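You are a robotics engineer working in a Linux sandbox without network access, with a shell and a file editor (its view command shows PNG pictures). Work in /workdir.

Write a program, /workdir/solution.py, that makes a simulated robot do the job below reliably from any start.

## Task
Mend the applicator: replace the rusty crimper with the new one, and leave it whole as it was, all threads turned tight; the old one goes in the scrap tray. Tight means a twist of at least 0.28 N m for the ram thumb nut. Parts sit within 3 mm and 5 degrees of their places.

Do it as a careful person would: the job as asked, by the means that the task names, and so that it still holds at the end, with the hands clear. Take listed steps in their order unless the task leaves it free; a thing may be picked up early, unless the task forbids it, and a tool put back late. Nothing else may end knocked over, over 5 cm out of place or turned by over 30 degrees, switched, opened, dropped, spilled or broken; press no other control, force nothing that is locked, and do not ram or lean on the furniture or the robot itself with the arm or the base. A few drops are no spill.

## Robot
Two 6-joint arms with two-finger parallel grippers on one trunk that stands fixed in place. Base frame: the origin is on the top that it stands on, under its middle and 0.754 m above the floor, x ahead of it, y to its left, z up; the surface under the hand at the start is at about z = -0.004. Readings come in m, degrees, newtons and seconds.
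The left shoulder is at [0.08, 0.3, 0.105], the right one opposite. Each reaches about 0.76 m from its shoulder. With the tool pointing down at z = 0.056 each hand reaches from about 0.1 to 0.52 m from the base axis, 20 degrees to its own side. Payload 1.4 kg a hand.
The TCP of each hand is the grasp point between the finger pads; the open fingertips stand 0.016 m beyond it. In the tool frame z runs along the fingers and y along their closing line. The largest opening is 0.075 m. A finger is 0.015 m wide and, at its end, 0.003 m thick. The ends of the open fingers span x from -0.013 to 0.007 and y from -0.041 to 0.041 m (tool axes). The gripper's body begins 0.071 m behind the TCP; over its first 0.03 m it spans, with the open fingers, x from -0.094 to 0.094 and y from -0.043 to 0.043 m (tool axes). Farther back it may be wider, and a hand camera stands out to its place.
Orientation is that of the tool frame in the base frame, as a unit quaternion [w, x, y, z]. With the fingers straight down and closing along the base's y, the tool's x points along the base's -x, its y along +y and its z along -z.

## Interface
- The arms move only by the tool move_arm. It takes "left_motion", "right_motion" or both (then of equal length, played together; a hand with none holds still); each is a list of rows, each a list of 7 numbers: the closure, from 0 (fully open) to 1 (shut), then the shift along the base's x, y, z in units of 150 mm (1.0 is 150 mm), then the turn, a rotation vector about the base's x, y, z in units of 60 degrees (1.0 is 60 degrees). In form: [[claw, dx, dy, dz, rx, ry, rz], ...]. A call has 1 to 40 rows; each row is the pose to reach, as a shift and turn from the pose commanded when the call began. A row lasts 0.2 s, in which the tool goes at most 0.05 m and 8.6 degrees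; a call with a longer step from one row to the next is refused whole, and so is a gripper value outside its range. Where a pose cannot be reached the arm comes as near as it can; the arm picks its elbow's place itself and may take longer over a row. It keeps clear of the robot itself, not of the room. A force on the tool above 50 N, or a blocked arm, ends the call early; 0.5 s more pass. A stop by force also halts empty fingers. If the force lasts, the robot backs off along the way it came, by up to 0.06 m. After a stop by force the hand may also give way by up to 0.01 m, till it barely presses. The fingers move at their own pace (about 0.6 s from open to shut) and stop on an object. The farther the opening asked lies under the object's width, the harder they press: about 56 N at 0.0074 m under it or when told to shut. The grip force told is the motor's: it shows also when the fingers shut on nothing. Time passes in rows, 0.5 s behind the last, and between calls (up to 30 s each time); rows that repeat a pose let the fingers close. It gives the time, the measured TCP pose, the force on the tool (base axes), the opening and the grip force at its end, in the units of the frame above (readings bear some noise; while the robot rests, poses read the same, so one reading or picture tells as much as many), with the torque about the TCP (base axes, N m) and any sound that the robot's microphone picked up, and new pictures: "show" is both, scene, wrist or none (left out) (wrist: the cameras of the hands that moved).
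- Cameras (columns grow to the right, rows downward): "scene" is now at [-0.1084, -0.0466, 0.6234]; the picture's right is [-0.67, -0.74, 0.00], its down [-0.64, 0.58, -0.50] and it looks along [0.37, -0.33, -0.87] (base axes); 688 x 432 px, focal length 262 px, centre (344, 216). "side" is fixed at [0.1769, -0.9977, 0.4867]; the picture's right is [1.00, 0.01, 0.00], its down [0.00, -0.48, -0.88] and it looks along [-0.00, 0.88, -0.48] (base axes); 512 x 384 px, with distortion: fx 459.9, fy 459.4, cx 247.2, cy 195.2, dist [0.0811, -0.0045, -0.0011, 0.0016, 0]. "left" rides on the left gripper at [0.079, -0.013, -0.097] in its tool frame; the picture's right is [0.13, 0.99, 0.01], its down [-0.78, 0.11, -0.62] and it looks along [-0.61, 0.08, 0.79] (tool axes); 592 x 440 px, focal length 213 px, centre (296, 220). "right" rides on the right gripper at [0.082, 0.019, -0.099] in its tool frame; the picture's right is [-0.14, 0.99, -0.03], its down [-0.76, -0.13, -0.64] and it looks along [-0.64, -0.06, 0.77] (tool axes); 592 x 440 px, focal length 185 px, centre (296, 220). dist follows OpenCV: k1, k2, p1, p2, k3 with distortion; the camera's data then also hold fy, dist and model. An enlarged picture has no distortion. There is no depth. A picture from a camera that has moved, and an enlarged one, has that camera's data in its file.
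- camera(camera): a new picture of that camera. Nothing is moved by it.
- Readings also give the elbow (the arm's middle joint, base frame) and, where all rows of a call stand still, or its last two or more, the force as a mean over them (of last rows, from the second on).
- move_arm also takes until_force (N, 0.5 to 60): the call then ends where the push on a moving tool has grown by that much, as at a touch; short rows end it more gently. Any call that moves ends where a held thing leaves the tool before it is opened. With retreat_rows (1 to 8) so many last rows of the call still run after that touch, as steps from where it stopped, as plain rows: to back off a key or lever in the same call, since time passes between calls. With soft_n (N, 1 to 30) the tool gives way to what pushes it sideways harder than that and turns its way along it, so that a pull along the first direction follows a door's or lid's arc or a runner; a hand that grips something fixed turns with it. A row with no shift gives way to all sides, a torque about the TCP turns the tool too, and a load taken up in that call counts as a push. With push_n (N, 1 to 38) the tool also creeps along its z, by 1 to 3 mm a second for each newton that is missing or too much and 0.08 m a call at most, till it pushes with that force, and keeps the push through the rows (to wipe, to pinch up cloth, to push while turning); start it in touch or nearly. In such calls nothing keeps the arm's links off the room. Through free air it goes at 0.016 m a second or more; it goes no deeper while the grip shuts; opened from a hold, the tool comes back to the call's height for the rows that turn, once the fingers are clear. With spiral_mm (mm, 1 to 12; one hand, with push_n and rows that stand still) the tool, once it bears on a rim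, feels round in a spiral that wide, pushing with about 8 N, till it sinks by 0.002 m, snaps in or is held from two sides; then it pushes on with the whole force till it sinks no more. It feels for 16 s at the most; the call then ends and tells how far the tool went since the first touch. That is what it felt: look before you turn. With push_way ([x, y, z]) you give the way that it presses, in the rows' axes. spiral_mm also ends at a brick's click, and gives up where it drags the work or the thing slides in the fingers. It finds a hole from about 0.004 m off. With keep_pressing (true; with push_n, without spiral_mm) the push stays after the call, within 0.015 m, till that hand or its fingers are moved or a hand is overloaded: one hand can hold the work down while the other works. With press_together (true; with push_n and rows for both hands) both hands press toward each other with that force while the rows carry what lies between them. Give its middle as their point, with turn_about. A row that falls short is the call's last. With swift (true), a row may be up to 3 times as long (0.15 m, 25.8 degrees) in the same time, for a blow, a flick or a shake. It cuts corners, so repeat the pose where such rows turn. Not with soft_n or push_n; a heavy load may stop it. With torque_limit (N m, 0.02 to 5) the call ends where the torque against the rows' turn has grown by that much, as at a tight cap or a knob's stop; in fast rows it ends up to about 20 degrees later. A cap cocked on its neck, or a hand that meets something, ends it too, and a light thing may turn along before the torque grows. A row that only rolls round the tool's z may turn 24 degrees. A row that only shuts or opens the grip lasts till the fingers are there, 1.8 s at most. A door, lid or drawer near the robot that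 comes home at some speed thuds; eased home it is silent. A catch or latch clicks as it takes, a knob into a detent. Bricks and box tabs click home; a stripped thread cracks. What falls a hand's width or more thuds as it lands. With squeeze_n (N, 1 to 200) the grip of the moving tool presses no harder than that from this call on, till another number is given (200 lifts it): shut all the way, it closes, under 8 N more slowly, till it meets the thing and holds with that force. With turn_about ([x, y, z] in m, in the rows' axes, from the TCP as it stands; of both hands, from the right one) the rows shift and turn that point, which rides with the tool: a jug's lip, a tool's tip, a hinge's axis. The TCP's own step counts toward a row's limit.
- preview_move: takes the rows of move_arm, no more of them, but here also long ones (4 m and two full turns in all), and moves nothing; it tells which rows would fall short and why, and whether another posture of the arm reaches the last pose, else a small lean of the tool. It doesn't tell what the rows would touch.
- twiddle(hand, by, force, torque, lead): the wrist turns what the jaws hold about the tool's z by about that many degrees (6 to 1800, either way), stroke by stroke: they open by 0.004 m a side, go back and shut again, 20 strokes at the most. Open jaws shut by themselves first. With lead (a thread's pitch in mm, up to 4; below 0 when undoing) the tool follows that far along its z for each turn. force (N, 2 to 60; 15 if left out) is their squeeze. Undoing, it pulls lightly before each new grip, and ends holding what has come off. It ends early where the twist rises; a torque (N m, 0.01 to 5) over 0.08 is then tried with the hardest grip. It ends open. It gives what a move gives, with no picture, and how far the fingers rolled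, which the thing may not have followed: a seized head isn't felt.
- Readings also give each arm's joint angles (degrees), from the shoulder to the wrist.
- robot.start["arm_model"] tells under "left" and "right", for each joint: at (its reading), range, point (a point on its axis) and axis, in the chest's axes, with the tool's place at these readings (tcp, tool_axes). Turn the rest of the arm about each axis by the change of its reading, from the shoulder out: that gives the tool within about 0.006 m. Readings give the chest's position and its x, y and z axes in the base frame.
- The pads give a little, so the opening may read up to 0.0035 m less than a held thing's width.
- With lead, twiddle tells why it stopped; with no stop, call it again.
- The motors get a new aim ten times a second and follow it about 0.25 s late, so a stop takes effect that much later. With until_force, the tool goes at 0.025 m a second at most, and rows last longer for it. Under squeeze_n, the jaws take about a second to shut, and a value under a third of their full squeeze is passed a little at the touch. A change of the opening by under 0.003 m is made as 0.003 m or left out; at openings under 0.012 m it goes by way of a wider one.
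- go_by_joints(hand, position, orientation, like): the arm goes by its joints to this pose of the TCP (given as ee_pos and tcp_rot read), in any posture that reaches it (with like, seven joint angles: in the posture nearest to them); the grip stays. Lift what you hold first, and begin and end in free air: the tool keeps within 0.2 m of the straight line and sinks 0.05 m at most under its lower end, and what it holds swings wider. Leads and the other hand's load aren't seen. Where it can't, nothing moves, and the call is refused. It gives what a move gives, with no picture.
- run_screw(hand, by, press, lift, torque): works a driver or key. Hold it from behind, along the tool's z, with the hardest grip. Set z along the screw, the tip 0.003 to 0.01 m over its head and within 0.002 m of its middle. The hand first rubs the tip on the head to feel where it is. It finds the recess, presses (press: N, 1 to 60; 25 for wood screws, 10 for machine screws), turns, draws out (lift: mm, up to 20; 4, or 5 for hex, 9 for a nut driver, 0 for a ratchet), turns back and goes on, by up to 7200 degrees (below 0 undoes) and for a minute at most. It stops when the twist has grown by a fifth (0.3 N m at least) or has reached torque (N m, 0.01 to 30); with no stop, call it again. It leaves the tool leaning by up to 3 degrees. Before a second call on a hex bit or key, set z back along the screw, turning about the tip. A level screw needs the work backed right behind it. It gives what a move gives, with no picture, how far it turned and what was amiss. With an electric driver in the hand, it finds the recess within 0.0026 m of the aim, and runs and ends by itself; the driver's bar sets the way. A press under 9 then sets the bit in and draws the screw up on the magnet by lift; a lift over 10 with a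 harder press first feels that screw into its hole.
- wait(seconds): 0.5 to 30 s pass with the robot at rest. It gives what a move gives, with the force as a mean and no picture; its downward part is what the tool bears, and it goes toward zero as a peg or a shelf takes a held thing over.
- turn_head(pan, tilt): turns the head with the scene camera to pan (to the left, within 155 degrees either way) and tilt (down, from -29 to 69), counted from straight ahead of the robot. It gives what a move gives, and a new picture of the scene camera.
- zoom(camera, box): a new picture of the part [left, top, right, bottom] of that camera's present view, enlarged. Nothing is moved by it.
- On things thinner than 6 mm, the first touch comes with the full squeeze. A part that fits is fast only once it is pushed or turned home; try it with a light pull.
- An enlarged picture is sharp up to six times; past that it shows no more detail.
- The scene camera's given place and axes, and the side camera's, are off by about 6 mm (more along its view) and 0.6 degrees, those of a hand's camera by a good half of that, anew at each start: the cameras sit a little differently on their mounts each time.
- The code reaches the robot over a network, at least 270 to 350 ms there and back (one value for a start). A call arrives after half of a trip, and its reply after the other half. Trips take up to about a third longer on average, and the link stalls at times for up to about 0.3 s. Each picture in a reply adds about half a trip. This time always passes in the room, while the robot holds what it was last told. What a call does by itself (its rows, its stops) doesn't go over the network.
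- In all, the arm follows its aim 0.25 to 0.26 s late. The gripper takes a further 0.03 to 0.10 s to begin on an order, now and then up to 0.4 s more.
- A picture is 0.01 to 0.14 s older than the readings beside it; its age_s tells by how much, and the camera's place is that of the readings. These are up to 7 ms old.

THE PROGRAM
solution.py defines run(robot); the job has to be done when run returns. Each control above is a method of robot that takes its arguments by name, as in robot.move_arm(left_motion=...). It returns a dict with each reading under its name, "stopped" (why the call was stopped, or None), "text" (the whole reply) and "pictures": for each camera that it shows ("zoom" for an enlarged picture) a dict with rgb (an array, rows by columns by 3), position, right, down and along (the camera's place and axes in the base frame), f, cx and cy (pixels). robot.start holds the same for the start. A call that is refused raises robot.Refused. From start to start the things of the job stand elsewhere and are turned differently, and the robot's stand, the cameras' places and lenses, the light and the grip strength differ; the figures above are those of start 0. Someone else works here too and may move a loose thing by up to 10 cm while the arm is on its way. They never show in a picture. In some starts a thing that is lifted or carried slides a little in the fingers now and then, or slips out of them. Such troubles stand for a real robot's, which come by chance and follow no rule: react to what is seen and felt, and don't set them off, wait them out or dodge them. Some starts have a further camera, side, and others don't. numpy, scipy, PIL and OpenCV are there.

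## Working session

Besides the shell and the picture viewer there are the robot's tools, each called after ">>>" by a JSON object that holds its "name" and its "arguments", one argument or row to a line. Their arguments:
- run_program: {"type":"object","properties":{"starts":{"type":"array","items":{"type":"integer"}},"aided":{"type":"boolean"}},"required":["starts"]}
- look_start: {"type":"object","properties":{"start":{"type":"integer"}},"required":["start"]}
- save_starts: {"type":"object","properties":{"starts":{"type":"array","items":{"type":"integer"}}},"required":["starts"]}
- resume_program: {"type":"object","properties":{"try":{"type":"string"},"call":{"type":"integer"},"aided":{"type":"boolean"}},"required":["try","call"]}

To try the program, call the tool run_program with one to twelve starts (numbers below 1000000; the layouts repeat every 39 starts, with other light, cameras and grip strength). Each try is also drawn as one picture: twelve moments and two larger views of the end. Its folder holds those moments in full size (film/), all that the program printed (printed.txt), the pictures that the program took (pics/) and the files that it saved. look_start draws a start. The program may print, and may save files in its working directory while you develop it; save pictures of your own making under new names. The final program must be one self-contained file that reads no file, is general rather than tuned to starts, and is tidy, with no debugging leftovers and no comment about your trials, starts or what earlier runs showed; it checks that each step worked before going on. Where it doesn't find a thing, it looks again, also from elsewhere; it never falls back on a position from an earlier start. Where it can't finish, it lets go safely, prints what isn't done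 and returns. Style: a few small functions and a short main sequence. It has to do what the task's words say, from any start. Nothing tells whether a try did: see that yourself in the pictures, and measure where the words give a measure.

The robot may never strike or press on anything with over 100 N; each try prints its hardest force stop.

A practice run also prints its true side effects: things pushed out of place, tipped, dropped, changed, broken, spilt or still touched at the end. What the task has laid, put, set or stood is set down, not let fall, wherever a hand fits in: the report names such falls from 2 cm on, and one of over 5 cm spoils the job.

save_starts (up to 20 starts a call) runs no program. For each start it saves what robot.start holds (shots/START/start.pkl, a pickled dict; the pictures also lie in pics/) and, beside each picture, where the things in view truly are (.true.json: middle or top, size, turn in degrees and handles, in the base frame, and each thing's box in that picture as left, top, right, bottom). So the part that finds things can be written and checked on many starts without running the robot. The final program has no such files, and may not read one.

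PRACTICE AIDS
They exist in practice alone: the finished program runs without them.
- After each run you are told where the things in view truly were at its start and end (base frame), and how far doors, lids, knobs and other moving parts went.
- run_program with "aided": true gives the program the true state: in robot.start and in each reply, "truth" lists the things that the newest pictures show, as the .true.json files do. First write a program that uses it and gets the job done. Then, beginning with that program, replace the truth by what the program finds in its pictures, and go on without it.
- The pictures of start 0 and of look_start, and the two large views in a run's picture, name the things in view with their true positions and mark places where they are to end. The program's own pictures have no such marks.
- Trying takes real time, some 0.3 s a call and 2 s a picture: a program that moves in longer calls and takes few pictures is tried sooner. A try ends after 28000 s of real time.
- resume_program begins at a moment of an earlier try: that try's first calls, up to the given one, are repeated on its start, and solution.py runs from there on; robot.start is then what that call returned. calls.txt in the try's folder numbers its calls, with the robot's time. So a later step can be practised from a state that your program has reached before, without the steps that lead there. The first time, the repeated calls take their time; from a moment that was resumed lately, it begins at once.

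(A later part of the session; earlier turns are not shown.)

```bash
cd /workdir && sed -n 1,420p dev/sol.py
```

```text
"""Mend the applicator: change its rusty crimper for the new one.

Lengths are in mm and angles in degrees; a pose is a 4 x 4 matrix. The hand's
camera finds everything by fitting the things' edges to its pictures.
"""
from collections import namedtuple
from contextlib import suppress
from itertools import product

import cv2
import numpy as np
from numpy.linalg import inv, norm
from scipy.optimize import least_squares
from scipy.spatial import ConvexHull
from scipy.spatial.transform import Rotation


class Trouble(Exception):
    """A step did not work."""


# ---------------------------------------------------------------- poses

def pose(shift=(0, 0, 0), turn=(0, 0, 0)):
    T = np.eye(4)
    T[:3, :3] = cv2.Rodrigues(np.radians(np.array(turn, float)))[0]
    T[:3, 3] = shift
    return T


def level(place, yaw=0):
    return pose(place, (0, 0, yaw))


def step(x):
    return pose(x[:3], x[3:])


def as_step(T):
    return np.r_[T[:3, 3], Rotation.from_matrix(T[:3, :3]).as_rotvec(degrees=True)]


def difference(A, B):
    """Shift and turn, in base axes, that lead from pose B to pose A."""
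    return np.r_[A[:3, 3] - B[:3, 3], as_step(A @ inv(B))[3:]]


def moved(T, points):
    return np.asarray(points, float) @ T[:3, :3].T + T[:3, 3]


def raised(T, by):
    return pose((0, 0, by)) @ T


def heading(T):
    return np.degrees(np.arctan2(T[1, 0], T[0, 0]))


def tilt(T):
    return np.degrees(np.arccos(min(1, abs(T[2, 2]))))


def apart(A, B):
    return norm(A[:2, 3] - B[:2, 3])


def nearest(poses, T):
    return int(np.argmin([norm(difference(other, T)) for other in poses]))


def between(A, B, pace, turn):
    """Even steps from pose A to pose B."""
    way = difference(B, A)
    n = int(max(norm(way[:3]) / pace, norm(way[3:]) / turn)) + 1
    return [pose(A[:3, 3] + way[:3] * t, way[3:] * t) @ pose(-A[:3, 3]) @ A for t in np.arange(1, n + 1) / n]


def pointing_down(place, yaw):
    """The hand with its fingers down and its camera toward yaw."""
    return level(place, yaw) @ pose(turn=(180, 0, 0))


# ---------------------------------------------------------------- shapes
# An edge sample is a point, a tangent and a sign that tells whether the inner
# side is the brighter (1), the darker (-1) or either (0). Solids are convex.

Shape = namedtuple("Shape", "edges solids")
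SEAT, THICK, STUD_X, STUD_TOP, FINGERTIP = 30, 8, 25, 74.5, 14.7
NUT_HEIGHT, THREAD, PITCH, TRAY_FLOOR, TRAY_RIM = 15, 6, 1, 4, 27
NOTCH = 4    # the smallest step by which a nut is turned


def lines(corners, z=None, bright=0, gap=1.5, closed=True, most=99):
    corners = np.array([c if z is None else (*c, z) for c in corners], float)
    rows = []
    for a, b in zip(corners, np.roll(corners, -1, 0) if closed else corners[1:]):
        n = int(np.clip(norm(b - a) / gap, 1, most))
        rows += [[*(a + (b - a) * (i + .5) / n), *((b - a) / norm(b - a)), bright] for i in range(n)]
    return np.array(rows)


def ring(x, y, z, radius, bright=0, n=20):
    a = np.arange(n) * 2 * np.pi / n
    c, s, o = np.cos(a), np.sin(a), np.zeros(n)
    return np.c_[x + radius * c, y + radius * s, o + z, -s, c, o, o + bright]


def oblong(x0, x1, y0, y1):
    return [(x0, y0), (x1, y0), (x1, y1), (x0, y1)]


def prism(corners, z0, z1):
    return np.array([(c[0], c[1], z) for c in corners for z in (z0, z1)], float)


def sized(shape, scale):
    return Shape(shape.edges * ([scale] * 3 + [1] * 4), [s * scale for s in shape.solids])


def plate_shape(width, nose, bore=3.5):
    """A flat part with two holes; nose is its outline's right half ahead of them."""
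    half = [(-34, -width / 2)] + nose
    outline = half + [(x, -y) for x, y in half[::-1]]
    holes = [ring(x, 0, THICK, bore, n=24) for x in (-STUD_X, STUD_X)]
    return Shape(np.vstack([lines(outline, THICK, gap=1.1, most=18)] + holes), [prism(outline, 0, THICK)])


def finger_shape(gap):
    outline = [(-44, 1.9, -29.1), (-17.3, .1, 1), (-4.8, .1, 14.75), (5.85, .1, 14.6),
               (6.1, 2.8, 14.75), (6.45, 7.65, -12.95), (6.65, 26.7, -58.9)]
    knuckle = [(6.5, 0, -13), (6.5, 7.7, -13), (-30, 0, -13), (-30, 7.7, -13)]
    solids = [np.vstack([knuckle, prism(oblong(-5, 6, 0, 2.8), 14, 14.7)]),
              np.vstack([knuckle, prism(oblong(-72, 6.7, 0, 27), -75, -59)])]
    edges = lines(outline, bright=1, gap=1, closed=False) + [0, gap / 2, 0, 0, 0, 0, 0]
    return Shape(np.vstack([edges, edges * [1, -1, 1, 1, -1, 1, -1]]),
                 [(s + [0, gap / 2, 0]) * [1, side, 1] for s in solids for side in (1, -1)])


BODY = Shape(
    np.vstack([lines([(-112, y), (82, y)], 9, gap=4, closed=False) for y in (-45, 45)]
              + [lines([(x, -37), (x, 37)], 9, gap=4, closed=False) for x in (-120, 90)]
              + [ring(x, y, 13.95, 2.05, -1) for x in (-108, 78) for y in (-34, 34)]
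              + [ring(-58, y, 25.05, 1.6, -1) for y in (-21.5, 21.5)]
              + [lines(oblong(-12.05, 32.05, -38.5, -25.4), 10.1, 1),
                 lines(oblong(-77, -65, -14.1, 14.1), 38.3, gap=2.5)]),
    [prism(oblong(-120, 90, -45, 45), 0, 9), prism(oblong(-85, 48, -14, 14), 9, 26),
     prism(oblong(-70, -46, -29, 29), 9, 22), prism(oblong(-77, -65, -14, 14), 9, 38.3),
     prism(oblong(-116, -78, -17, 17), 9, 42)])
NUT = Shape(np.vstack([ring(0, 0, NUT_HEIGHT, 12.2, n=48), ring(0, 0, NUT_HEIGHT, 3.1, n=32)]),
            [prism(ring(0, 0, 0, 12.5, n=12), 5, NUT_HEIGHT)])
STACK = Shape(np.zeros((0, 7)), [prism(oblong(-34, 68, -12, 12), SEAT, 54), prism(oblong(-37, 37, -13, 13), SEAT, 78)])
STUDS = Shape(np.zeros((0, 7)), [prism(ring(x, 0, 0, 2.5, n=8), SEAT, STUD_TOP) for x in (-STUD_X, STUD_X)])
CRIMPER = plate_shape(20, [(52, -10), (68, -7), (68, -3.8), (64, -2.5), (56.3, -1.8)])
SPACER = plate_shape(22, [(34, -11)])
PUNCH = plate_shape(24, [(46, -12), (62, -7.1), (62, -5.8), (58, -4.3), (49.8, -3.3)])
CLAMP = plate_shape(26, [(34, -13)])


# ---------------------------------------------------------------- vision

Match = namedtuple("Match", "pose support info")


def hidden(points, eye, solids, margin):
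    """Which points cannot be seen from eye for the solids, grown by margin."""
    out = np.zeros(len(points), bool)
    for solid in solids:
        planes = ConvexHull(solid).equations
        far = planes[:, :3] @ eye + planes[:, 3] - margin
        near = points @ planes[:, :3].T + planes[:, 3] - margin
        cross = near / (near - far + 1e-12)
        enter = np.where(near > 0, np.where(far < 0, cross, 2), 0).max(1)
        out |= enter < np.where((near <= 0) & (far > 0), cross, 1).min(1)
    return out


def camera_pose(data):
    T = pose(1000 * np.array(data["position"]))
    T[:3, :3] = Rotation.from_matrix(np.c_[data["right"], data["down"], data["along"]]).as_matrix()
    return T


def edge_maps(image):
    """How clear an edge there is at each pixel, for eight directions across it."""
    gx, gy = (cv2.Sobel(image, -1, *d, scale=.25) for d in ((1, 0), (0, 1)))
    maps = []
    for a in np.arange(8) * np.pi / 8:
        c, s = float(np.cos(a)), float(np.sin(a))
        across = norm(gx * c + gy * s, axis=2) - 1.5 * norm(gy * c - gx * s, axis=2)
        clear = np.clip((across / (image.mean(2) + 40) - .03) / .12, 0, 1)
        maps.append(cv2.GaussianBlur(cv2.dilate(clear, np.ones((3, 3))), (0, 0), 1))
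    return maps


class Picture:
    """A picture, the camera's true pose, and the solids that ride in front of it."""

    def __init__(self, data, camera, screens):
        self.image = cv2.GaussianBlur(data["rgb"].astype("f4"), (0, 0), .8)
        self.f, self.centre = data["f"], np.array([data["cx"], data["cy"]]) - .5
        self.size = np.array(self.image.shape[1::-1])
        self.told, self.camera, self.screens = camera_pose(data), camera, screens

    def pixels(self, points):
        local = (points - self.camera[:3, 3]) @ self.camera[:3, :3]
        return local[..., :2] / np.maximum(local[..., 2:], 1) * self.f + self.centre

    def colours(self, uv):
        return cv2.remap(self.image, uv.astype("f4"), None, cv2.INTER_LINEAR, borderMode=cv2.BORDER_REPLICATE)

    def shows(self, points, others=()):
        uv = self.pixels(points)
        inside = np.all((uv > 4) & (uv < self.size - 5), 1)
        return inside & ~hidden(points, self.camera[:3, 3], [*self.screens, *others], 1.5)

    def from_above(self, frame, grid):
        """The picture laid onto a frame's x-y plane (rows along y), and where that is valid."""
        uv = self.pixels(moved(frame, np.stack(np.broadcast_arrays(grid[None], grid[:, None], 0), -1)))
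        clear = np.ones(self.image.shape[:2], "u1")
        for solid in self.screens:
            cv2.fillConvexPoly(clear, cv2.convexHull(self.pixels(solid).astype("i4")), 0)
        clear = cv2.erode(clear, np.ones((9, 9)), borderValue=0)
        return self.colours(uv), cv2.remap(clear, uv.astype("f4"), None, cv2.INTER_NEAREST) > 0

    def steps(self, uv, normal, bright, reach):
        """Where, and how clearly, the colour steps along each normal."""
        offsets = np.arange(-reach - 2, reach + 3.)
        line = uv[:, None] + offsets[:, None] * normal[:, None]
        side = (normal[:, ::-1] * [1, -1])[:, None]
        colour = sum(self.colours(line + k * side) for k in (-1, 0, 1)) / 3
        slope = colour[:, 2:] - colour[:, :-2]
        size = norm(slope, axis=2)
        a, b, c = size[:, :-2], size[:, 1:-1], size[:, 2:]
        peak = (b > a) & (b >= c) & (slope[:, 1:-1].sum(2) * bright[:, None] >= 0)
        where = offsets[2:-2] + np.clip((c - a) / np.maximum(4 * b - 2 * a - 2 * c, 1e-6), -.5, .5)
        return where, peak * np.clip((b / (colour[:, 2:-2].mean(2) + 40) - .04) / .2, 0, 1)

    def fit(self, shape, guess, spread, reach=3, others=()):
        """Draw a shape onto the edges within reach of it; spread is the guess's uncertainty."""
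        points = moved(guess, shape.edges[:, :3])
        own = [moved(guess, s) for s in shape.solids]
        edges = shape.edges[self.shows(points, others) & ~hidden(points, self.camera[:3, 3], own, -.3)]
        if len(edges) < .2 * len(points):
            return Match(guess, 0, None)

        def trace(x, ahead=0):
            return self.pixels(moved(guess @ step(x), edges[:, :3] + ahead * edges[:, 3:6]))

        x, rows, prior = np.zeros(6), np.arange(len(edges)), np.diag(1 / np.square(spread))
        widest = max(4, reach * self.f / norm(points.mean(0) - self.camera[:3, 3]))
        for span in np.geomspace(widest, 3, 4).round():
            uv = trace(x)
            normal = (trace(x, .1) - uv)[:, ::-1] * [1, -1]
            normal /= norm(normal, axis=1, keepdims=True) + 1e-9
            where, strength = self.steps(uv, normal, edges[:, 6], span)
            J = np.array([((trace(x + .01 * e) - uv) * normal).sum(1) / .01 for e in np.eye(6)]).T
            start = x
            for width in span * np.array([.6, .5, .4, .3, .25, .25]):
                miss = where - (J @ (x - start))[:, None]
                weight = strength / (1 + (miss / width) ** 2) ** 2 / 2
                best = weight.argmax(1)
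                miss, weight = miss[rows, best], weight[rows, best]
                info = J.T @ (J * weight[:, None])
                x = x + np.linalg.solve(info + prior, J.T @ (weight * miss) - prior @ x)
        return Match(guess @ step(x), np.mean((abs(miss) < 1.2) & (weight > .02)), info)

    def candidates(self, shape, around, radius, yaws, cell, count=5):
        """Level poses near a place at which a shape's flat edges meet the picture's."""
        top = np.median(shape.edges[:, 2])
        edges = shape.edges[abs(shape.edges[:, 2] - top) < 5][::2]
        rim = int(norm(edges[:, :2], axis=1).max() / cell) + 2
        n = int(radius / cell)
        grid = cell * np.arange(-n - rim, n + rim + 1)
        image, valid = self.from_above(raised(pose(around), top), grid)
        maps = [m * valid for m in edge_maps(image)]
        best, turned = np.zeros((2, 2 * n + 1, 2 * n + 1), "f4")
        for yaw in yaws:
            R = level((0, 0, 0), yaw)
            spots = (moved(R, edges[:, :3]) / cell).round().astype(int) + rim
            ways = ((np.degrees(np.arctan2(edges[:, 4], edges[:, 3])) + yaw + 90) / 22.5).round().astype(int) % 8
            votes = np.zeros_like(best)
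            for (u, v, _), way in zip(spots, ways):
                votes += maps[way][v:v + 2 * n + 1, u:u + 2 * n + 1]
            turned[votes > best] = yaw
            best = np.maximum(best, votes)
        found = []
        while len(found) < count and best.max() > .25 * len(edges):
            v, u = np.unravel_index(best.argmax(), best.shape)
            found.append(level(np.add(around, [(u - n) * cell, (v - n) * cell, 0]), turned[v, u]))
            cv2.circle(best, (int(u), int(v)), 6, 0, -1)
        return found


def best_of(matches):
    return max(matches, key=lambda m: m.support, default=Match(None, 0, None))


# ---------------------------------------------------------------- the arm

class Arm:
    """One arm, moved and read in true poses: its readings corrected by a model of their errors."""
    JOINTS = [0, 1, 3, 4, 5, 6]
    STICK = np.array([.4, .6, .75, .45, .35, .5])    # how far friction lets each joint lag

    def __init__(self, robot, side):
        self.robot, self.side, self.reply = robot, side, robot.start
        model, chest = robot.start["arm_model"][side], 1000 * np.array(robot.start["chest position"])
        self.home, self.limits, axes, points = (
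            np.array(model[key], float)[self.JOINTS] for key in ("at", "range", "axis", "point"))
        self.axes, self.points = axes / norm(axes, axis=1, keepdims=True), 1000 * points + chest
        self.tool = pose(1000 * np.array(model["tcp"]) + chest)
        self.tool[:3, :3] = Rotation.from_matrix(np.transpose(model["tool_axes"])).as_matrix()
        self.foot = self.points[0] * [1, 1, 0]
        self.set_errors(np.zeros(16))
        self.aim, self.opening, self.load = self.told, 75, []
        self.lens = robot.camera(camera=side)["pictures"][side]
        self.told_mount = self.mount = inv(self.told) @ camera_pose(self.lens)

    def read(self, name):
        return np.array(self.reply[f"{self.side}_{name}"])

    @property
    def joints(self):
        return self.read("joint angles")[self.JOINTS]

    @property
    def gap(self):
        return 1000 * self.read("finger_gap")

    @property
    def told(self):
        turn = Rotation.from_quat(np.roll(self.read("tcp_rot"), -1)).as_rotvec(degrees=True)
        return pose(1000 * self.read("ee_pos"), turn)

    @property
    def hand(self):
        return self.corrected(self.told, self.joints)

    def forward(self, joints):
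        """The tool's pose at these joint angles, and its motion per degree of each."""
        T, axes, points = np.eye(4), [], []
        for axis, point, angle in zip(self.axes, self.points, joints - self.home):
            axes.append(T[:3, :3] @ axis)
            points.append(moved(T, point))
            turn = pose(point, axis * angle)
            turn[:3, 3] -= turn[:3, :3] @ point
            T = T @ turn
        T = T @ self.tool
        return T, np.c_[np.radians(np.cross(axes, T[:3, 3] - np.array(points))), axes].T

    def set_errors(self, x):
        """The joints' zeros, the hand's seat, the foot's tilt, and how shoulder and elbow sag with the lever."""
        self.offsets, self.flange = x[:6], step(x[6:12])
        self.stand = pose(self.foot, (*x[12:14], 0)) @ pose(-self.foot)
        self.sag = np.r_[0, x[14:16] + [.25, .45], 0, 0, 0] / 250

    def corrected(self, told, joints):
        plain, J = self.forward(joints)
        true, _ = self.forward(joints + self.offsets - self.sag * np.degrees(J[2]))
        return self.stand @ true @ inv(plain) @ told @ self.flange

    def solve(self, hand):
        """The joint readings at which the hand truly has this pose, and their room to the limits."""
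        wrist = moved(hand, moved(inv(self.tool), self.points[5])) - self.foot
        bearing = np.degrees(np.arctan2(wrist[1], wrist[0]))
        roll = (heading(hand) - bearing) % 360 - 180
        joints = np.array([bearing * np.sign(self.axes[0, 2]), 10, 80, 85, 90, roll * np.sign(self.axes[5, 2])])
        for _ in range(25):
            told, J = self.forward(joints)
            miss = difference(hand, self.corrected(told, joints))
            if norm(miss) < .02:
                return joints, min((joints - self.limits[:, 0]).min(), (self.limits[:, 1] - joints).min())
            joints = joints + np.clip(np.linalg.lstsq(J, miss, rcond=None)[0], -20, 20)
        return joints, -90

    def aim_for(self, hand):
        """The pose that the motors read when the hand truly has this one."""
        return self.forward(self.solve(hand)[0])[0]

    def rows(self, aims):
        rows, before = [], np.zeros(3)
        for aim in aims:
            shift, turn = np.split(difference(aim, self.aim), 2)
            before = min(turn, turn * (1 - 360 / max(norm(turn), 1e-9)), key=lambda r: norm(r - before))
            rows.append(np.r_[1 - self.opening / 75, shift / 150, before / 60].tolist())
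        return {f"{self.side}_motion": rows}

    def follow(self, ways, pace=30, turn=8, **options):
        """Go through these aims; tells whether it got to the end."""
        aims = [aim for a, b in zip([self.aim] + ways, ways) for aim in between(a, b, pace, turn)]
        for first in range(0, len(aims), 40):
            batch = aims[first:first + 40]
            self.reply = self.robot.move_arm(**self.rows(batch), **options)
            self.aim = batch[-1]
            short = "out of reach" in self.reply["text"] and norm(difference(self.told, self.aim)) > 4
            if short or self.reply["stopped"]:
                self.aim = self.told
                return False
        return True

    def route(self, hand, floor=lambda at: 0):
        """Aims that lead to a pose by the joints, on the way no lower than the floor."""
        start, end = self.joints, np.clip(self.solve(hand)[0], *(self.limits + [2, -2]).T)
        n = int(abs(end - start) @ [1, .7, .7, 0, 1, 1] / 15) + 3
        ways = [self.forward(joints)[0] for joints in np.linspace(start, end, n)]
        goal = ways[-1].copy()
        sag = goal[2, 3] - self.corrected(goal, end)[2, 3]
        for way, z in zip(ways, np.linspace(self.told[2, 3], goal[2, 3], n)):
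            way[2, 3] = max(z, floor(way) + sag)
        return ways + [goal]

    def reaches(self, hands):
        """Whether the hand can go through these poses."""
        if min(self.solve(hand)[1] for hand in hands) < 2:
            return False
        aims = self.route(hands[0]) + [self.aim_for(hand) for hand in hands[1:]]
        return "every row is in reach" in self.robot.preview_move(**self.rows(aims[-40:]))["text"]

    def slide(self, hand, pace=8):
```

```bash
cd /workdir && sed -n 420,800p dev/sol.py
```

```text
    def slide(self, hand, pace=8):
        """Go straight to a pose, each joint led by as much as it will lag."""
        start, end = self.solve(self.hand)[0], self.solve(hand)[0]
        lead = self.STICK * np.tanh(8 * (end - start) / max(1, abs(end - start).max()))
        return self.follow([self.forward(joints + lead)[0] for joints in (start, end)], pace)

    def settle(self, hand, within=.8):
        """Come to rest at a pose: a dying wiggle frees the joints from their friction."""
        joints, trim = self.solve(hand)[0], np.eye(4)
        wiggle = [self.forward(joints + self.STICK * [1, 1, -1, 1, 1, 1] * size)[0]
                  for size in [*(2.6 * (-.87) ** np.arange(12)), 0]]
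        for _ in range(4):
            aims = [aim @ trim for aim in wiggle]
            arrived = self.follow(between(self.aim, aims[-1], 10, 6) + aims, 45)
            miss = difference(self.hand, hand)
            trim = trim @ step(as_step(inv(self.told) @ wiggle[-1]) * (1 if norm(miss) > 1.5 else .4))
            if not arrived or norm(self.read("force")) > 15 or norm(miss * [1, 1, .8, .4, .4, .4]) < within:
                break
        if norm(miss[:3]) > 3:
            raise Trouble("the hand did not get to its place")
        if arrived:
            self.aim = self.aim @ inv(trim)

    def grip(self, opening):
        self.opening = float(opening)
        self.follow([self.aim] * 2)

    def look(self, solids=None, margin=10, box=None):
        """A picture of the hand's camera, enlarged to just show these solids."""
        whole = Picture(self.lens, self.hand @ self.mount, [])
        if solids is not None:
            uv = np.clip(whole.pixels(np.vstack(solids)), 0, whole.size)
            half = whole.size / 2 * np.clip(((np.ptp(uv, axis=0) + 2 * margin) / whole.size).max(), .25, .95)
            middle = np.clip((uv.min(0) + uv.max(0)) / 2, half, whole.size - half)
            box = np.r_[middle - half, middle + half] / np.tile(whole.size, 2)
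        if box is None:
            data = self.robot.camera(camera=self.side)["pictures"][self.side]
        else:
            box = [int(v) for v in box * np.tile(whole.size, 2)]
            data = self.robot.zoom(camera=self.side, box=box)["pictures"]["zoom"]
        hand = self.corrected(camera_pose(data) @ inv(self.told_mount), self.joints)
        return Picture(data, hand @ self.mount, [moved(hand, s) for s in finger_shape(self.gap).solids + self.load])

    def polar(self, T):
        """Bearing and distance of a pose from the arm's foot."""
        x, y, _ = T[:3, 3] - self.foot
        return np.degrees(np.arctan2(y, x)), np.hypot(x, y)

    def lookout(self, bearing, distance, height=150, lean=0):
        """A pose from which the camera looks outward over the bench."""
        return level(self.foot, bearing) @ pose((distance, 0, height), (0, -lean, 0)) @ pointing_down((0, 0, 0), 180)


# ---------------------------------------------------------------- calibration

def measure_mount(arm):
    """Find how the camera truly sits on the hand, from the fingers at two openings."""
    seen = []
    for opening in (22, 75):
        arm.grip(opening)
        fingers = finger_shape(opening)
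        picture = arm.look([moved(arm.hand, fingers.edges[fingers.edges[:, 2] > -35, :3])])
        picture.camera, picture.screens = arm.told_mount, []
        guesses = [pose((x, y, 0)) for x in (-4, 0, 4) for y in (-4, 0, 4)]
        match = best_of(picture.fit(fingers, g, [4, 4, 4, .3, .3, .3], 4) for g in guesses)
        if match.support < .6:
            return False
        seen.append(match)
    info = sum(m.info for m in seen) + np.diag(1 / np.square([4, 4, 4, .25, .25, .25]))
    error = np.linalg.solve(info, sum(m.info @ as_step(m.pose) for m in seen))
    arm.mount = inv(step(error)) @ arm.told_mount
    return True


def spot_body(picture, scale, around, radius, yaws):
    """The applicator in a picture whose camera may be some degrees off."""
    body, stack = sized(BODY, scale), sized(STACK, scale)

    def fit(guess, reach):
        return picture.fit(body, guess, [20, 20, 20, 4, 4, 4], reach, [moved(guess, s) for s in stack.solids])

    rough = [fit(g, reach) for g in picture.candidates(body, around, radius, yaws, 2.5, 8) for reach in (6, 14)]
    return best_of(fit(m.pose, 4) for m in rough)


def adjust(arm, views):
    """Fit the arm's errors and the applicator's pose and size to all views of it."""
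    first = views[0][0] @ arm.mount @ views[0][2]
    spread = np.r_[.3, .7, .7, 3, 3, 3, [.7] * 3, [.2] * 3, 1.5, 1.5, .3, .3, 50, 50, 20, 10, .06]

    def apply(x):
        arm.set_errors(x[:16])
        return level(first[:3, 3] * [1, 1, 0] + x[16:19], heading(first) + x[19]), 1 + x[20]

    def misses(x):
        body, scale = apply(x)
        rows = []
        for told, joints, seen in views:
            seen = pose(seen[:3, 3] * (scale - 1)) @ seen
            found = arm.corrected(told, joints) @ arm.mount @ seen
            rows.append(as_step(inv(body) @ found) / [.5, .4, .4, .2, .2, .2])
        return np.r_[np.ravel(rows), x / spread]

    return apply(least_squares(misses, 0 * spread, x_scale=spread, loss="soft_l1", f_scale=2).x)


def find_applicator(robot):
    """The arm that has the applicator before it, and a first view of that."""
    sides = ["left", "right"][::1 if robot.start["head pan, tilt"][0] > 0 else -1]
    arms = [Arm(robot, side) for side in sides]
    for bearing, distance in ((0, 170), (30, 190), (-30, 190), (0, 240), (0, 130)):
        for arm in arms:
            arm.follow(arm.route(arm.lookout(bearing, distance)))
            picture = arm.look()
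            match = spot_body(picture, 1, arm.foot + [220, 0, 0], 230, range(0, 360, 4))
            if match.support > .65:
                return arm, picture, match
    raise Trouble("the applicator was not found")


def calibrate(arm, picture, match):
    """Look at the applicator from all round; gives its pose and size, and corrects the arm."""
    def view(scale):
        seen = inv(picture.camera) @ match.pose
        seen[:3, 3] /= scale
        return picture.told @ inv(arm.told_mount), arm.joints, seen

    views = [view(1)]
    body, scale = adjust(arm, views)
    mounted = False
    for out, aside, height, roll in ((0, 0, 150, 0), (0, 0, 120, 50), (0, 0, 115, 95), (-20, -90, 125, 70),
                                     (45, 0, 140, 0), (-45, 0, 115, 0), (0, 0, 145, -50), (0, 0, 115, -95),
                                     (-20, 100, 125, -70)):
        bearing, distance = arm.polar(body)
        place = (max(distance + out, 125), aside, body[2, 3] + height)
        arm.follow(arm.route(level(arm.foot, bearing) @ pointing_down(place, 180 + roll)))
        mounted = mounted or measure_mount(arm)
        picture = arm.look([moved(body, s * scale) for s in BODY.solids], 25 if len(views) < 4 else 10)
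        match = spot_body(picture, scale, body[:3, 3], 40, heading(body) + np.arange(-9, 10, 3))
        if match.support > .75:
            views.append(view(scale))
            body, scale = adjust(arm, views)
    if len(views) < 6 or not mounted:
        raise Trouble("the applicator could not be measured")
    return adjust(arm, views[1:])


# ---------------------------------------------------------------- the parts

class Part:
    """A part of the applicator: its looks, its place in it, and where it was last seen."""

    def __init__(self, name, shape, scale, home, hues=None):
        self.name, self.shape, self.hues = name, sized(shape, scale), hues
        self.home, self.pose = pose(np.multiply(home, scale)), None
        self.mounted = self.lost = False
        self.free_turns = 0    # how far a nut is known to run before it meets its seat
        self.is_nut = shape is NUT
        self.yaws = [0] if self.is_nut else range(-90, 90 if shape is SPACER or shape is CLAMP else 270, 5)
        self.reach, half, self.height = self.shape.solids[0].max(0)
        self.width = 2 * half

    def solids(self, at=None):
        return [moved(self.pose if at is None else at, s) for s in self.shape.solids]

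    def holds(self):
        """Upright poses of the hand that holds the part by its middle, in the part's frame."""
        if self.is_nut:
            return [pointing_down((0, 0, 6 + FINGERTIP), yaw) @ pose((3, 0, 0)) for yaw in (180, 0, 270, 225, 315)]
        return [pointing_down((0, 0, 1.5 + FINGERTIP), yaw) for yaw in (180, 0)]

    def awkward_holds(self, bearing):
        """Holds off the middle, askew, or leaning along the bearing from the arm; the plainest first."""
        across = inv(self.pose)[:3, :3] @ level((0, 0, 0), bearing)[:3, 1]
        ways = product([0] if self.is_nut else (0, 25, -22, 45), (0, 8, -15, 15, -30), (0, 20, -20, 45, -45))
        return [pose((x, 0, abs(lean) / 20), across * lean) @ level((0, 0, 0), skew) @ hold
                for x, lean, skew in sorted(ways, key=lambda way: np.abs(way) @ [.4, 2, .7])
                if abs(skew) / 2 - 33 < x < self.reach - 8 - abs(skew) / 2 for hold in self.holds()]

    def opening(self, hold):
        """How wide the fingers open to go round the part."""
        return self.width + 14 + (0 if self.is_nut else 35 * abs(hold[0, 1]))

    def has_colour(self, picture, at):
        spots = [(x, y, self.height) for x in np.linspace(-.5, .5, 9) * self.reach for y in (-6, 6)]
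        colour = np.median(picture.colours(picture.pixels(moved(at, spots))[None]), axis=1, keepdims=True)
        hue, saturation, _ = cv2.cvtColor(colour, cv2.COLOR_RGB2HSV)[0, 0]
        return saturation < .35 if self.hues is None else saturation > .3 and self.hues[0] < hue < self.hues[1]


def is_red(image):
    hue, saturation, _ = cv2.split(cv2.cvtColor(image, cv2.COLOR_RGB2HSV))
    return (abs(hue - 180) > 165) & (saturation > .52)


def spot_tray(picture, z):
    """The pose of the red tray's floor, if all of the tray is in the picture."""
    frame, grid = pose((*picture.camera[:2, 3], z + TRAY_RIM)), np.arange(-450, 450, 2.)
    image, valid = picture.from_above(frame, grid)
    red = (valid & is_red(image)).astype("u1")
    red = cv2.morphologyEx(cv2.medianBlur(red, 3), cv2.MORPH_CLOSE, np.ones((25, 25)))
    for outline in cv2.findContours(red, cv2.RETR_EXTERNAL, cv2.CHAIN_APPROX_SIMPLE)[0]:
        middle, (a, b), angle = cv2.minAreaRect(grid[outline].astype("f4"))
        if 125 < max(a, b) < 200 and 72 < min(a, b) < 130:
            return frame @ level((*middle, TRAY_FLOOR - TRAY_RIM), angle + 90 * (b > a))
    return None


def bare_table(picture, frame, grid):
    """Where a picture shows nothing but the table, on a grid in a frame's plane."""
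    image, valid = picture.from_above(frame, grid)
    smooth = valid & (np.max(edge_maps(image), axis=0) < .35)
    tint = cv2.blur(image / (image.sum(2, keepdims=True) + 1), (3, 3))
    near = np.hypot(*np.meshgrid(grid, grid)) < 200
    return smooth & (norm(tint - np.median(tint[smooth & near], axis=0), axis=2) < .04)


# ---------------------------------------------------------------- the bench

class Bench:
    """What the arm knows of the bench, and how it finds, takes and sets down parts there."""
    # How uncertain a part's pose is, along and about its axes.
    LYING, ON_TABLE, IN_HAND = [8, 8, 8, .3, .3, 8], [8, 8, .5, .3, .3, 8], [3, .7, .7, .7, 1.5, 1.5]

    def __init__(self, arm, body, scale):
        self.arm, self.body, self.scale = arm, body, scale
        self.nuts = [Part("thumb nut", NUT, scale, (x, 0, SEAT + 4 * THICK)) for x in (STUD_X, -STUD_X)]
        self.plates = [Part("clamp plate", CLAMP, scale, (0, 0, SEAT + 3 * THICK)),
                       Part("outer punch", PUNCH, scale, (0, 0, SEAT + 2 * THICK)),
                       Part("blue spacer", SPACER, scale, (0, 0, SEAT + THICK), (190, 250))]
        self.rusty = Part("rusty crimper", CRIMPER, scale, (0, 0, SEAT), (5, 32))
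        self.new = Part("new crimper", CRIMPER, scale, (0, 0, SEAT), (32, 70))
        self.parts = [*self.nuts, *self.plates, self.rusty, self.new]
        for part in self.parts[:-1]:
            part.pose, part.mounted = body @ part.home, True
        self.held = self.hold = self.tray = None

    def fixed(self, shape):
        return [moved(self.body, s * self.scale) for s in shape.solids]

    def floor(self, at):
        """The height at which the hand and its load pass over everything."""
        distance = apart(at, self.body) - (self.held.reach if self.held else 40)
        return self.body[2, 3] + 32 + self.scale * np.interp(distance, [55, 120], [80, 42])

    def travel(self, hand):
        self.arm.follow(self.arm.route(hand, self.floor))
        self.check_load()

    def lookouts(self, near):
        """Poses from which all within reach is seen, those for the surroundings of near first."""
        poses = [self.arm.lookout(bearing, 190) for bearing in (-90, -45, 0, 45, 90)]
        poses += [self.arm.lookout(bearing, 260, 210, 15) for bearing in (-80, -50, -17, 17, 50, 80)]
        return sorted(poses, key=lambda hand: apart(hand @ pose((0, 0, hand[2, 3])), near))

    def survey(self, name, near, spotter):
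        """Look from one place after another till the spotter makes out the thing in a picture."""
        for hand in self.lookouts(near):
            self.travel(hand)
            if not self.held and self.arm.opening < 75:
                self.arm.grip(75)
            for left in (.2, 0, .4):
                found = spotter(self.arm.look(box=np.array([left, 0, left + .6, .6])))
                if found is not None:
                    return found
        raise Trouble(f"the {name} was not found")

    def spot(self, part, picture, around, radius, cell):
        """The best match for a part that lies about, where no other part is known to lie."""
        others = [p for p in self.parts if p is not part and p.pose is not None]
        screens = self.fixed(STUDS) + [s for p in others if p.mounted for s in p.solids()]
        yaws = np.add(part.yaws, heading(self.body if part.pose is None else part.pose))
        guesses = [guess for dz in (-5, 5) for guess in
                   picture.candidates(part.shape, np.add(around, (0, 0, dz)), radius, yaws, cell)]
        matches = [picture.fit(part.shape, g, self.LYING, n * cell, screens) for g in guesses for n in (2, 4)]
        best = best_of(m for m in matches if part.has_colour(picture, m.pose)
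                       and all(norm(difference(m.pose, p.pose)[:3]) > 12 for p in others))
        if best.support and best.pose[2, 3] - self.body[2, 3] < 5 and part.is_nut:
            guess = level((*best.pose[:2, 3], self.body[2, 3]), heading(best.pose))
            return picture.fit(part.shape, guess, self.ON_TABLE, 5, screens)
        return best

    def sight(self, part, at):
        """The pose of a part, if an enlarged picture shows it at about this one."""
        match = self.spot(part, self.arm.look(part.solids(at), 25), at[:3, 3], 40, 1.2)
        return match.pose if match.support > .65 else None

    def find(self, part):
        def spotter(picture):
            match = self.spot(part, picture, [*self.arm.hand[:2, 3], self.body[2, 3] + 6], 280, 1.8)
            return self.sight(part, match.pose) if match.support > .45 else None

        near = self.body @ pose((180, 0, 0)) if part.pose is None else part.pose
        part.pose, part.lost = self.survey(part.name, near, spotter), False

    def find_tray(self):
        near = self.body @ pose((-230, 0, 0)) if self.tray is None else self.tray
        self.tray = self.survey("scrap tray", near, lambda picture: spot_tray(picture, self.body[2, 3]))

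    def free_place(self, part):
        """A pose on the bare table, near the applicator, with room for a part and the fingers."""
        bearing, distance = self.arm.polar(self.body)
        grid = np.arange(-350, 350, 2.)
        x, y = np.meshgrid(grid, grid)
        out = norm(moved(self.body, np.dstack([x, y, 0 * x]))[..., :2] - self.arm.foot[:2], axis=2)
        back, ahead = (0, 0) if part.is_nut else (7, int(part.reach - 20) // 2)
        hold = self.hold if self.held else part.holds()[0]
        for hand in [self.arm.lookout(bearing, distance + 75)] + self.lookouts(self.body):
            self.travel(hand)
            if not self.held:
                self.arm.grip(75)
            bare = bare_table(self.arm.look(), self.body, grid) & ((abs(y) > 48) | (abs(x + 10) > 120))
            room = cv2.distanceTransform(bare.astype("u1"), cv2.DIST_L2, 5) * 2
            room = cv2.erode(room, np.ones((1, back + ahead + 1)), anchor=(back, 0))
            cost = np.where((room > 32) & (out > 170) & (out < 340), np.hypot(x, y), np.inf)
            for cell in np.argsort(cost, axis=None)[:300:60]:
                place = self.body @ pose((x.flat[cell], y.flat[cell], 0))
                if cost.flat[cell] < np.inf and self.can_handle(part, place, hold):
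                    return place
        raise Trouble(f"no free place was found for the {part.name}")

    def can_handle(self, part, at, hold):
        """Whether the hand gets to a part there, with some room, and keeps clear of the applicator."""
        hand = at @ hold
        solids = self.fixed(BODY) + self.fixed(STUDS) + [s for p in self.parts if p.mounted for s in p.solids()]
        tops = np.vstack([lines(solid[1::2], gap=4)[:, :3] for solid in solids])
        fingers = [moved(raised(hand, 5), s) for s in finger_shape(part.opening(hold)).solids]
        if hidden(tops, hand[:3, 3] - [0, 0, 1e4], fingers, 6).any():
            return False
        inward = pose((self.arm.foot - hand[:3, 3]) * [5, 5, 0] / self.arm.polar(hand)[1])
        return self.arm.reaches([raised(hand, 45), raised(hand, -3), inward @ hand])

    def choose_hold(self, part, holds):
        return next((hold for hold in holds if self.can_handle(part, part.pose, hold)), None)

    def holding(self):
        return -3.5 < self.arm.gap - self.held.width < 2.5

    def check_load(self):
        part = self.held
        if part and not self.holding():
            if not part.mounted:
                part.pose, part.lost = self.arm.hand @ inv(self.hold), True
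            self.let_go()
            raise Trouble(f"the {part.name} is not between the fingers")

    def close_on(self, part, hold):
        self.arm.grip(0)
        self.held, self.hold, self.arm.load = part, hold, part.solids(inv(hold))
        self.check_load()

    def let_go(self):
        self.arm.grip(self.held.width + 14)
        self.held, self.arm.load = None, []

    def measure_hold(self):
        """See how the part sits between the fingers."""
        part, hand = self.held, self.arm.hand
        guess, self.arm.load = hand @ inv(self.hold), []
        picture = self.arm.look(part.solids(guess), 40 if part.is_nut else 15)
        match = best_of(picture.fit(part.shape, guess, self.IN_HAND, reach) for reach in (2, 4, 8))
        if match.support > .5:
            self.hold = inv(match.pose) @ hand
        self.arm.load = part.solids(inv(self.hold))
        return match.support > .5

    def take(self, part, hold):
        """Grasp a part, if it is still where it was seen; tells whether it was."""
        arm, expected = self.arm, part.pose
        arm.opening = part.opening(hold)
        self.travel(raised(expected @ hold, 30))
        seen = expected if part.mounted else self.sight(part, expected)
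        part.pose, part.lost = (expected, True) if seen is None else (seen, False)
        if part.lost or norm(difference(seen, expected)) > 12:
            return False
        arm.slide(raised(seen @ hold, 14))
        arm.slide(raised(seen @ hold, 2))
        arm.settle(seen @ hold)
        hold = inv(seen) @ arm.hand
        if not part.is_nut:    # the pads turn a plate square to themselves
            hold[:3, :3] = level((0, 0, 0), 90 - (heading(hold) + 90) % 180)[:3, :3] @ hold[:3, :3]
```

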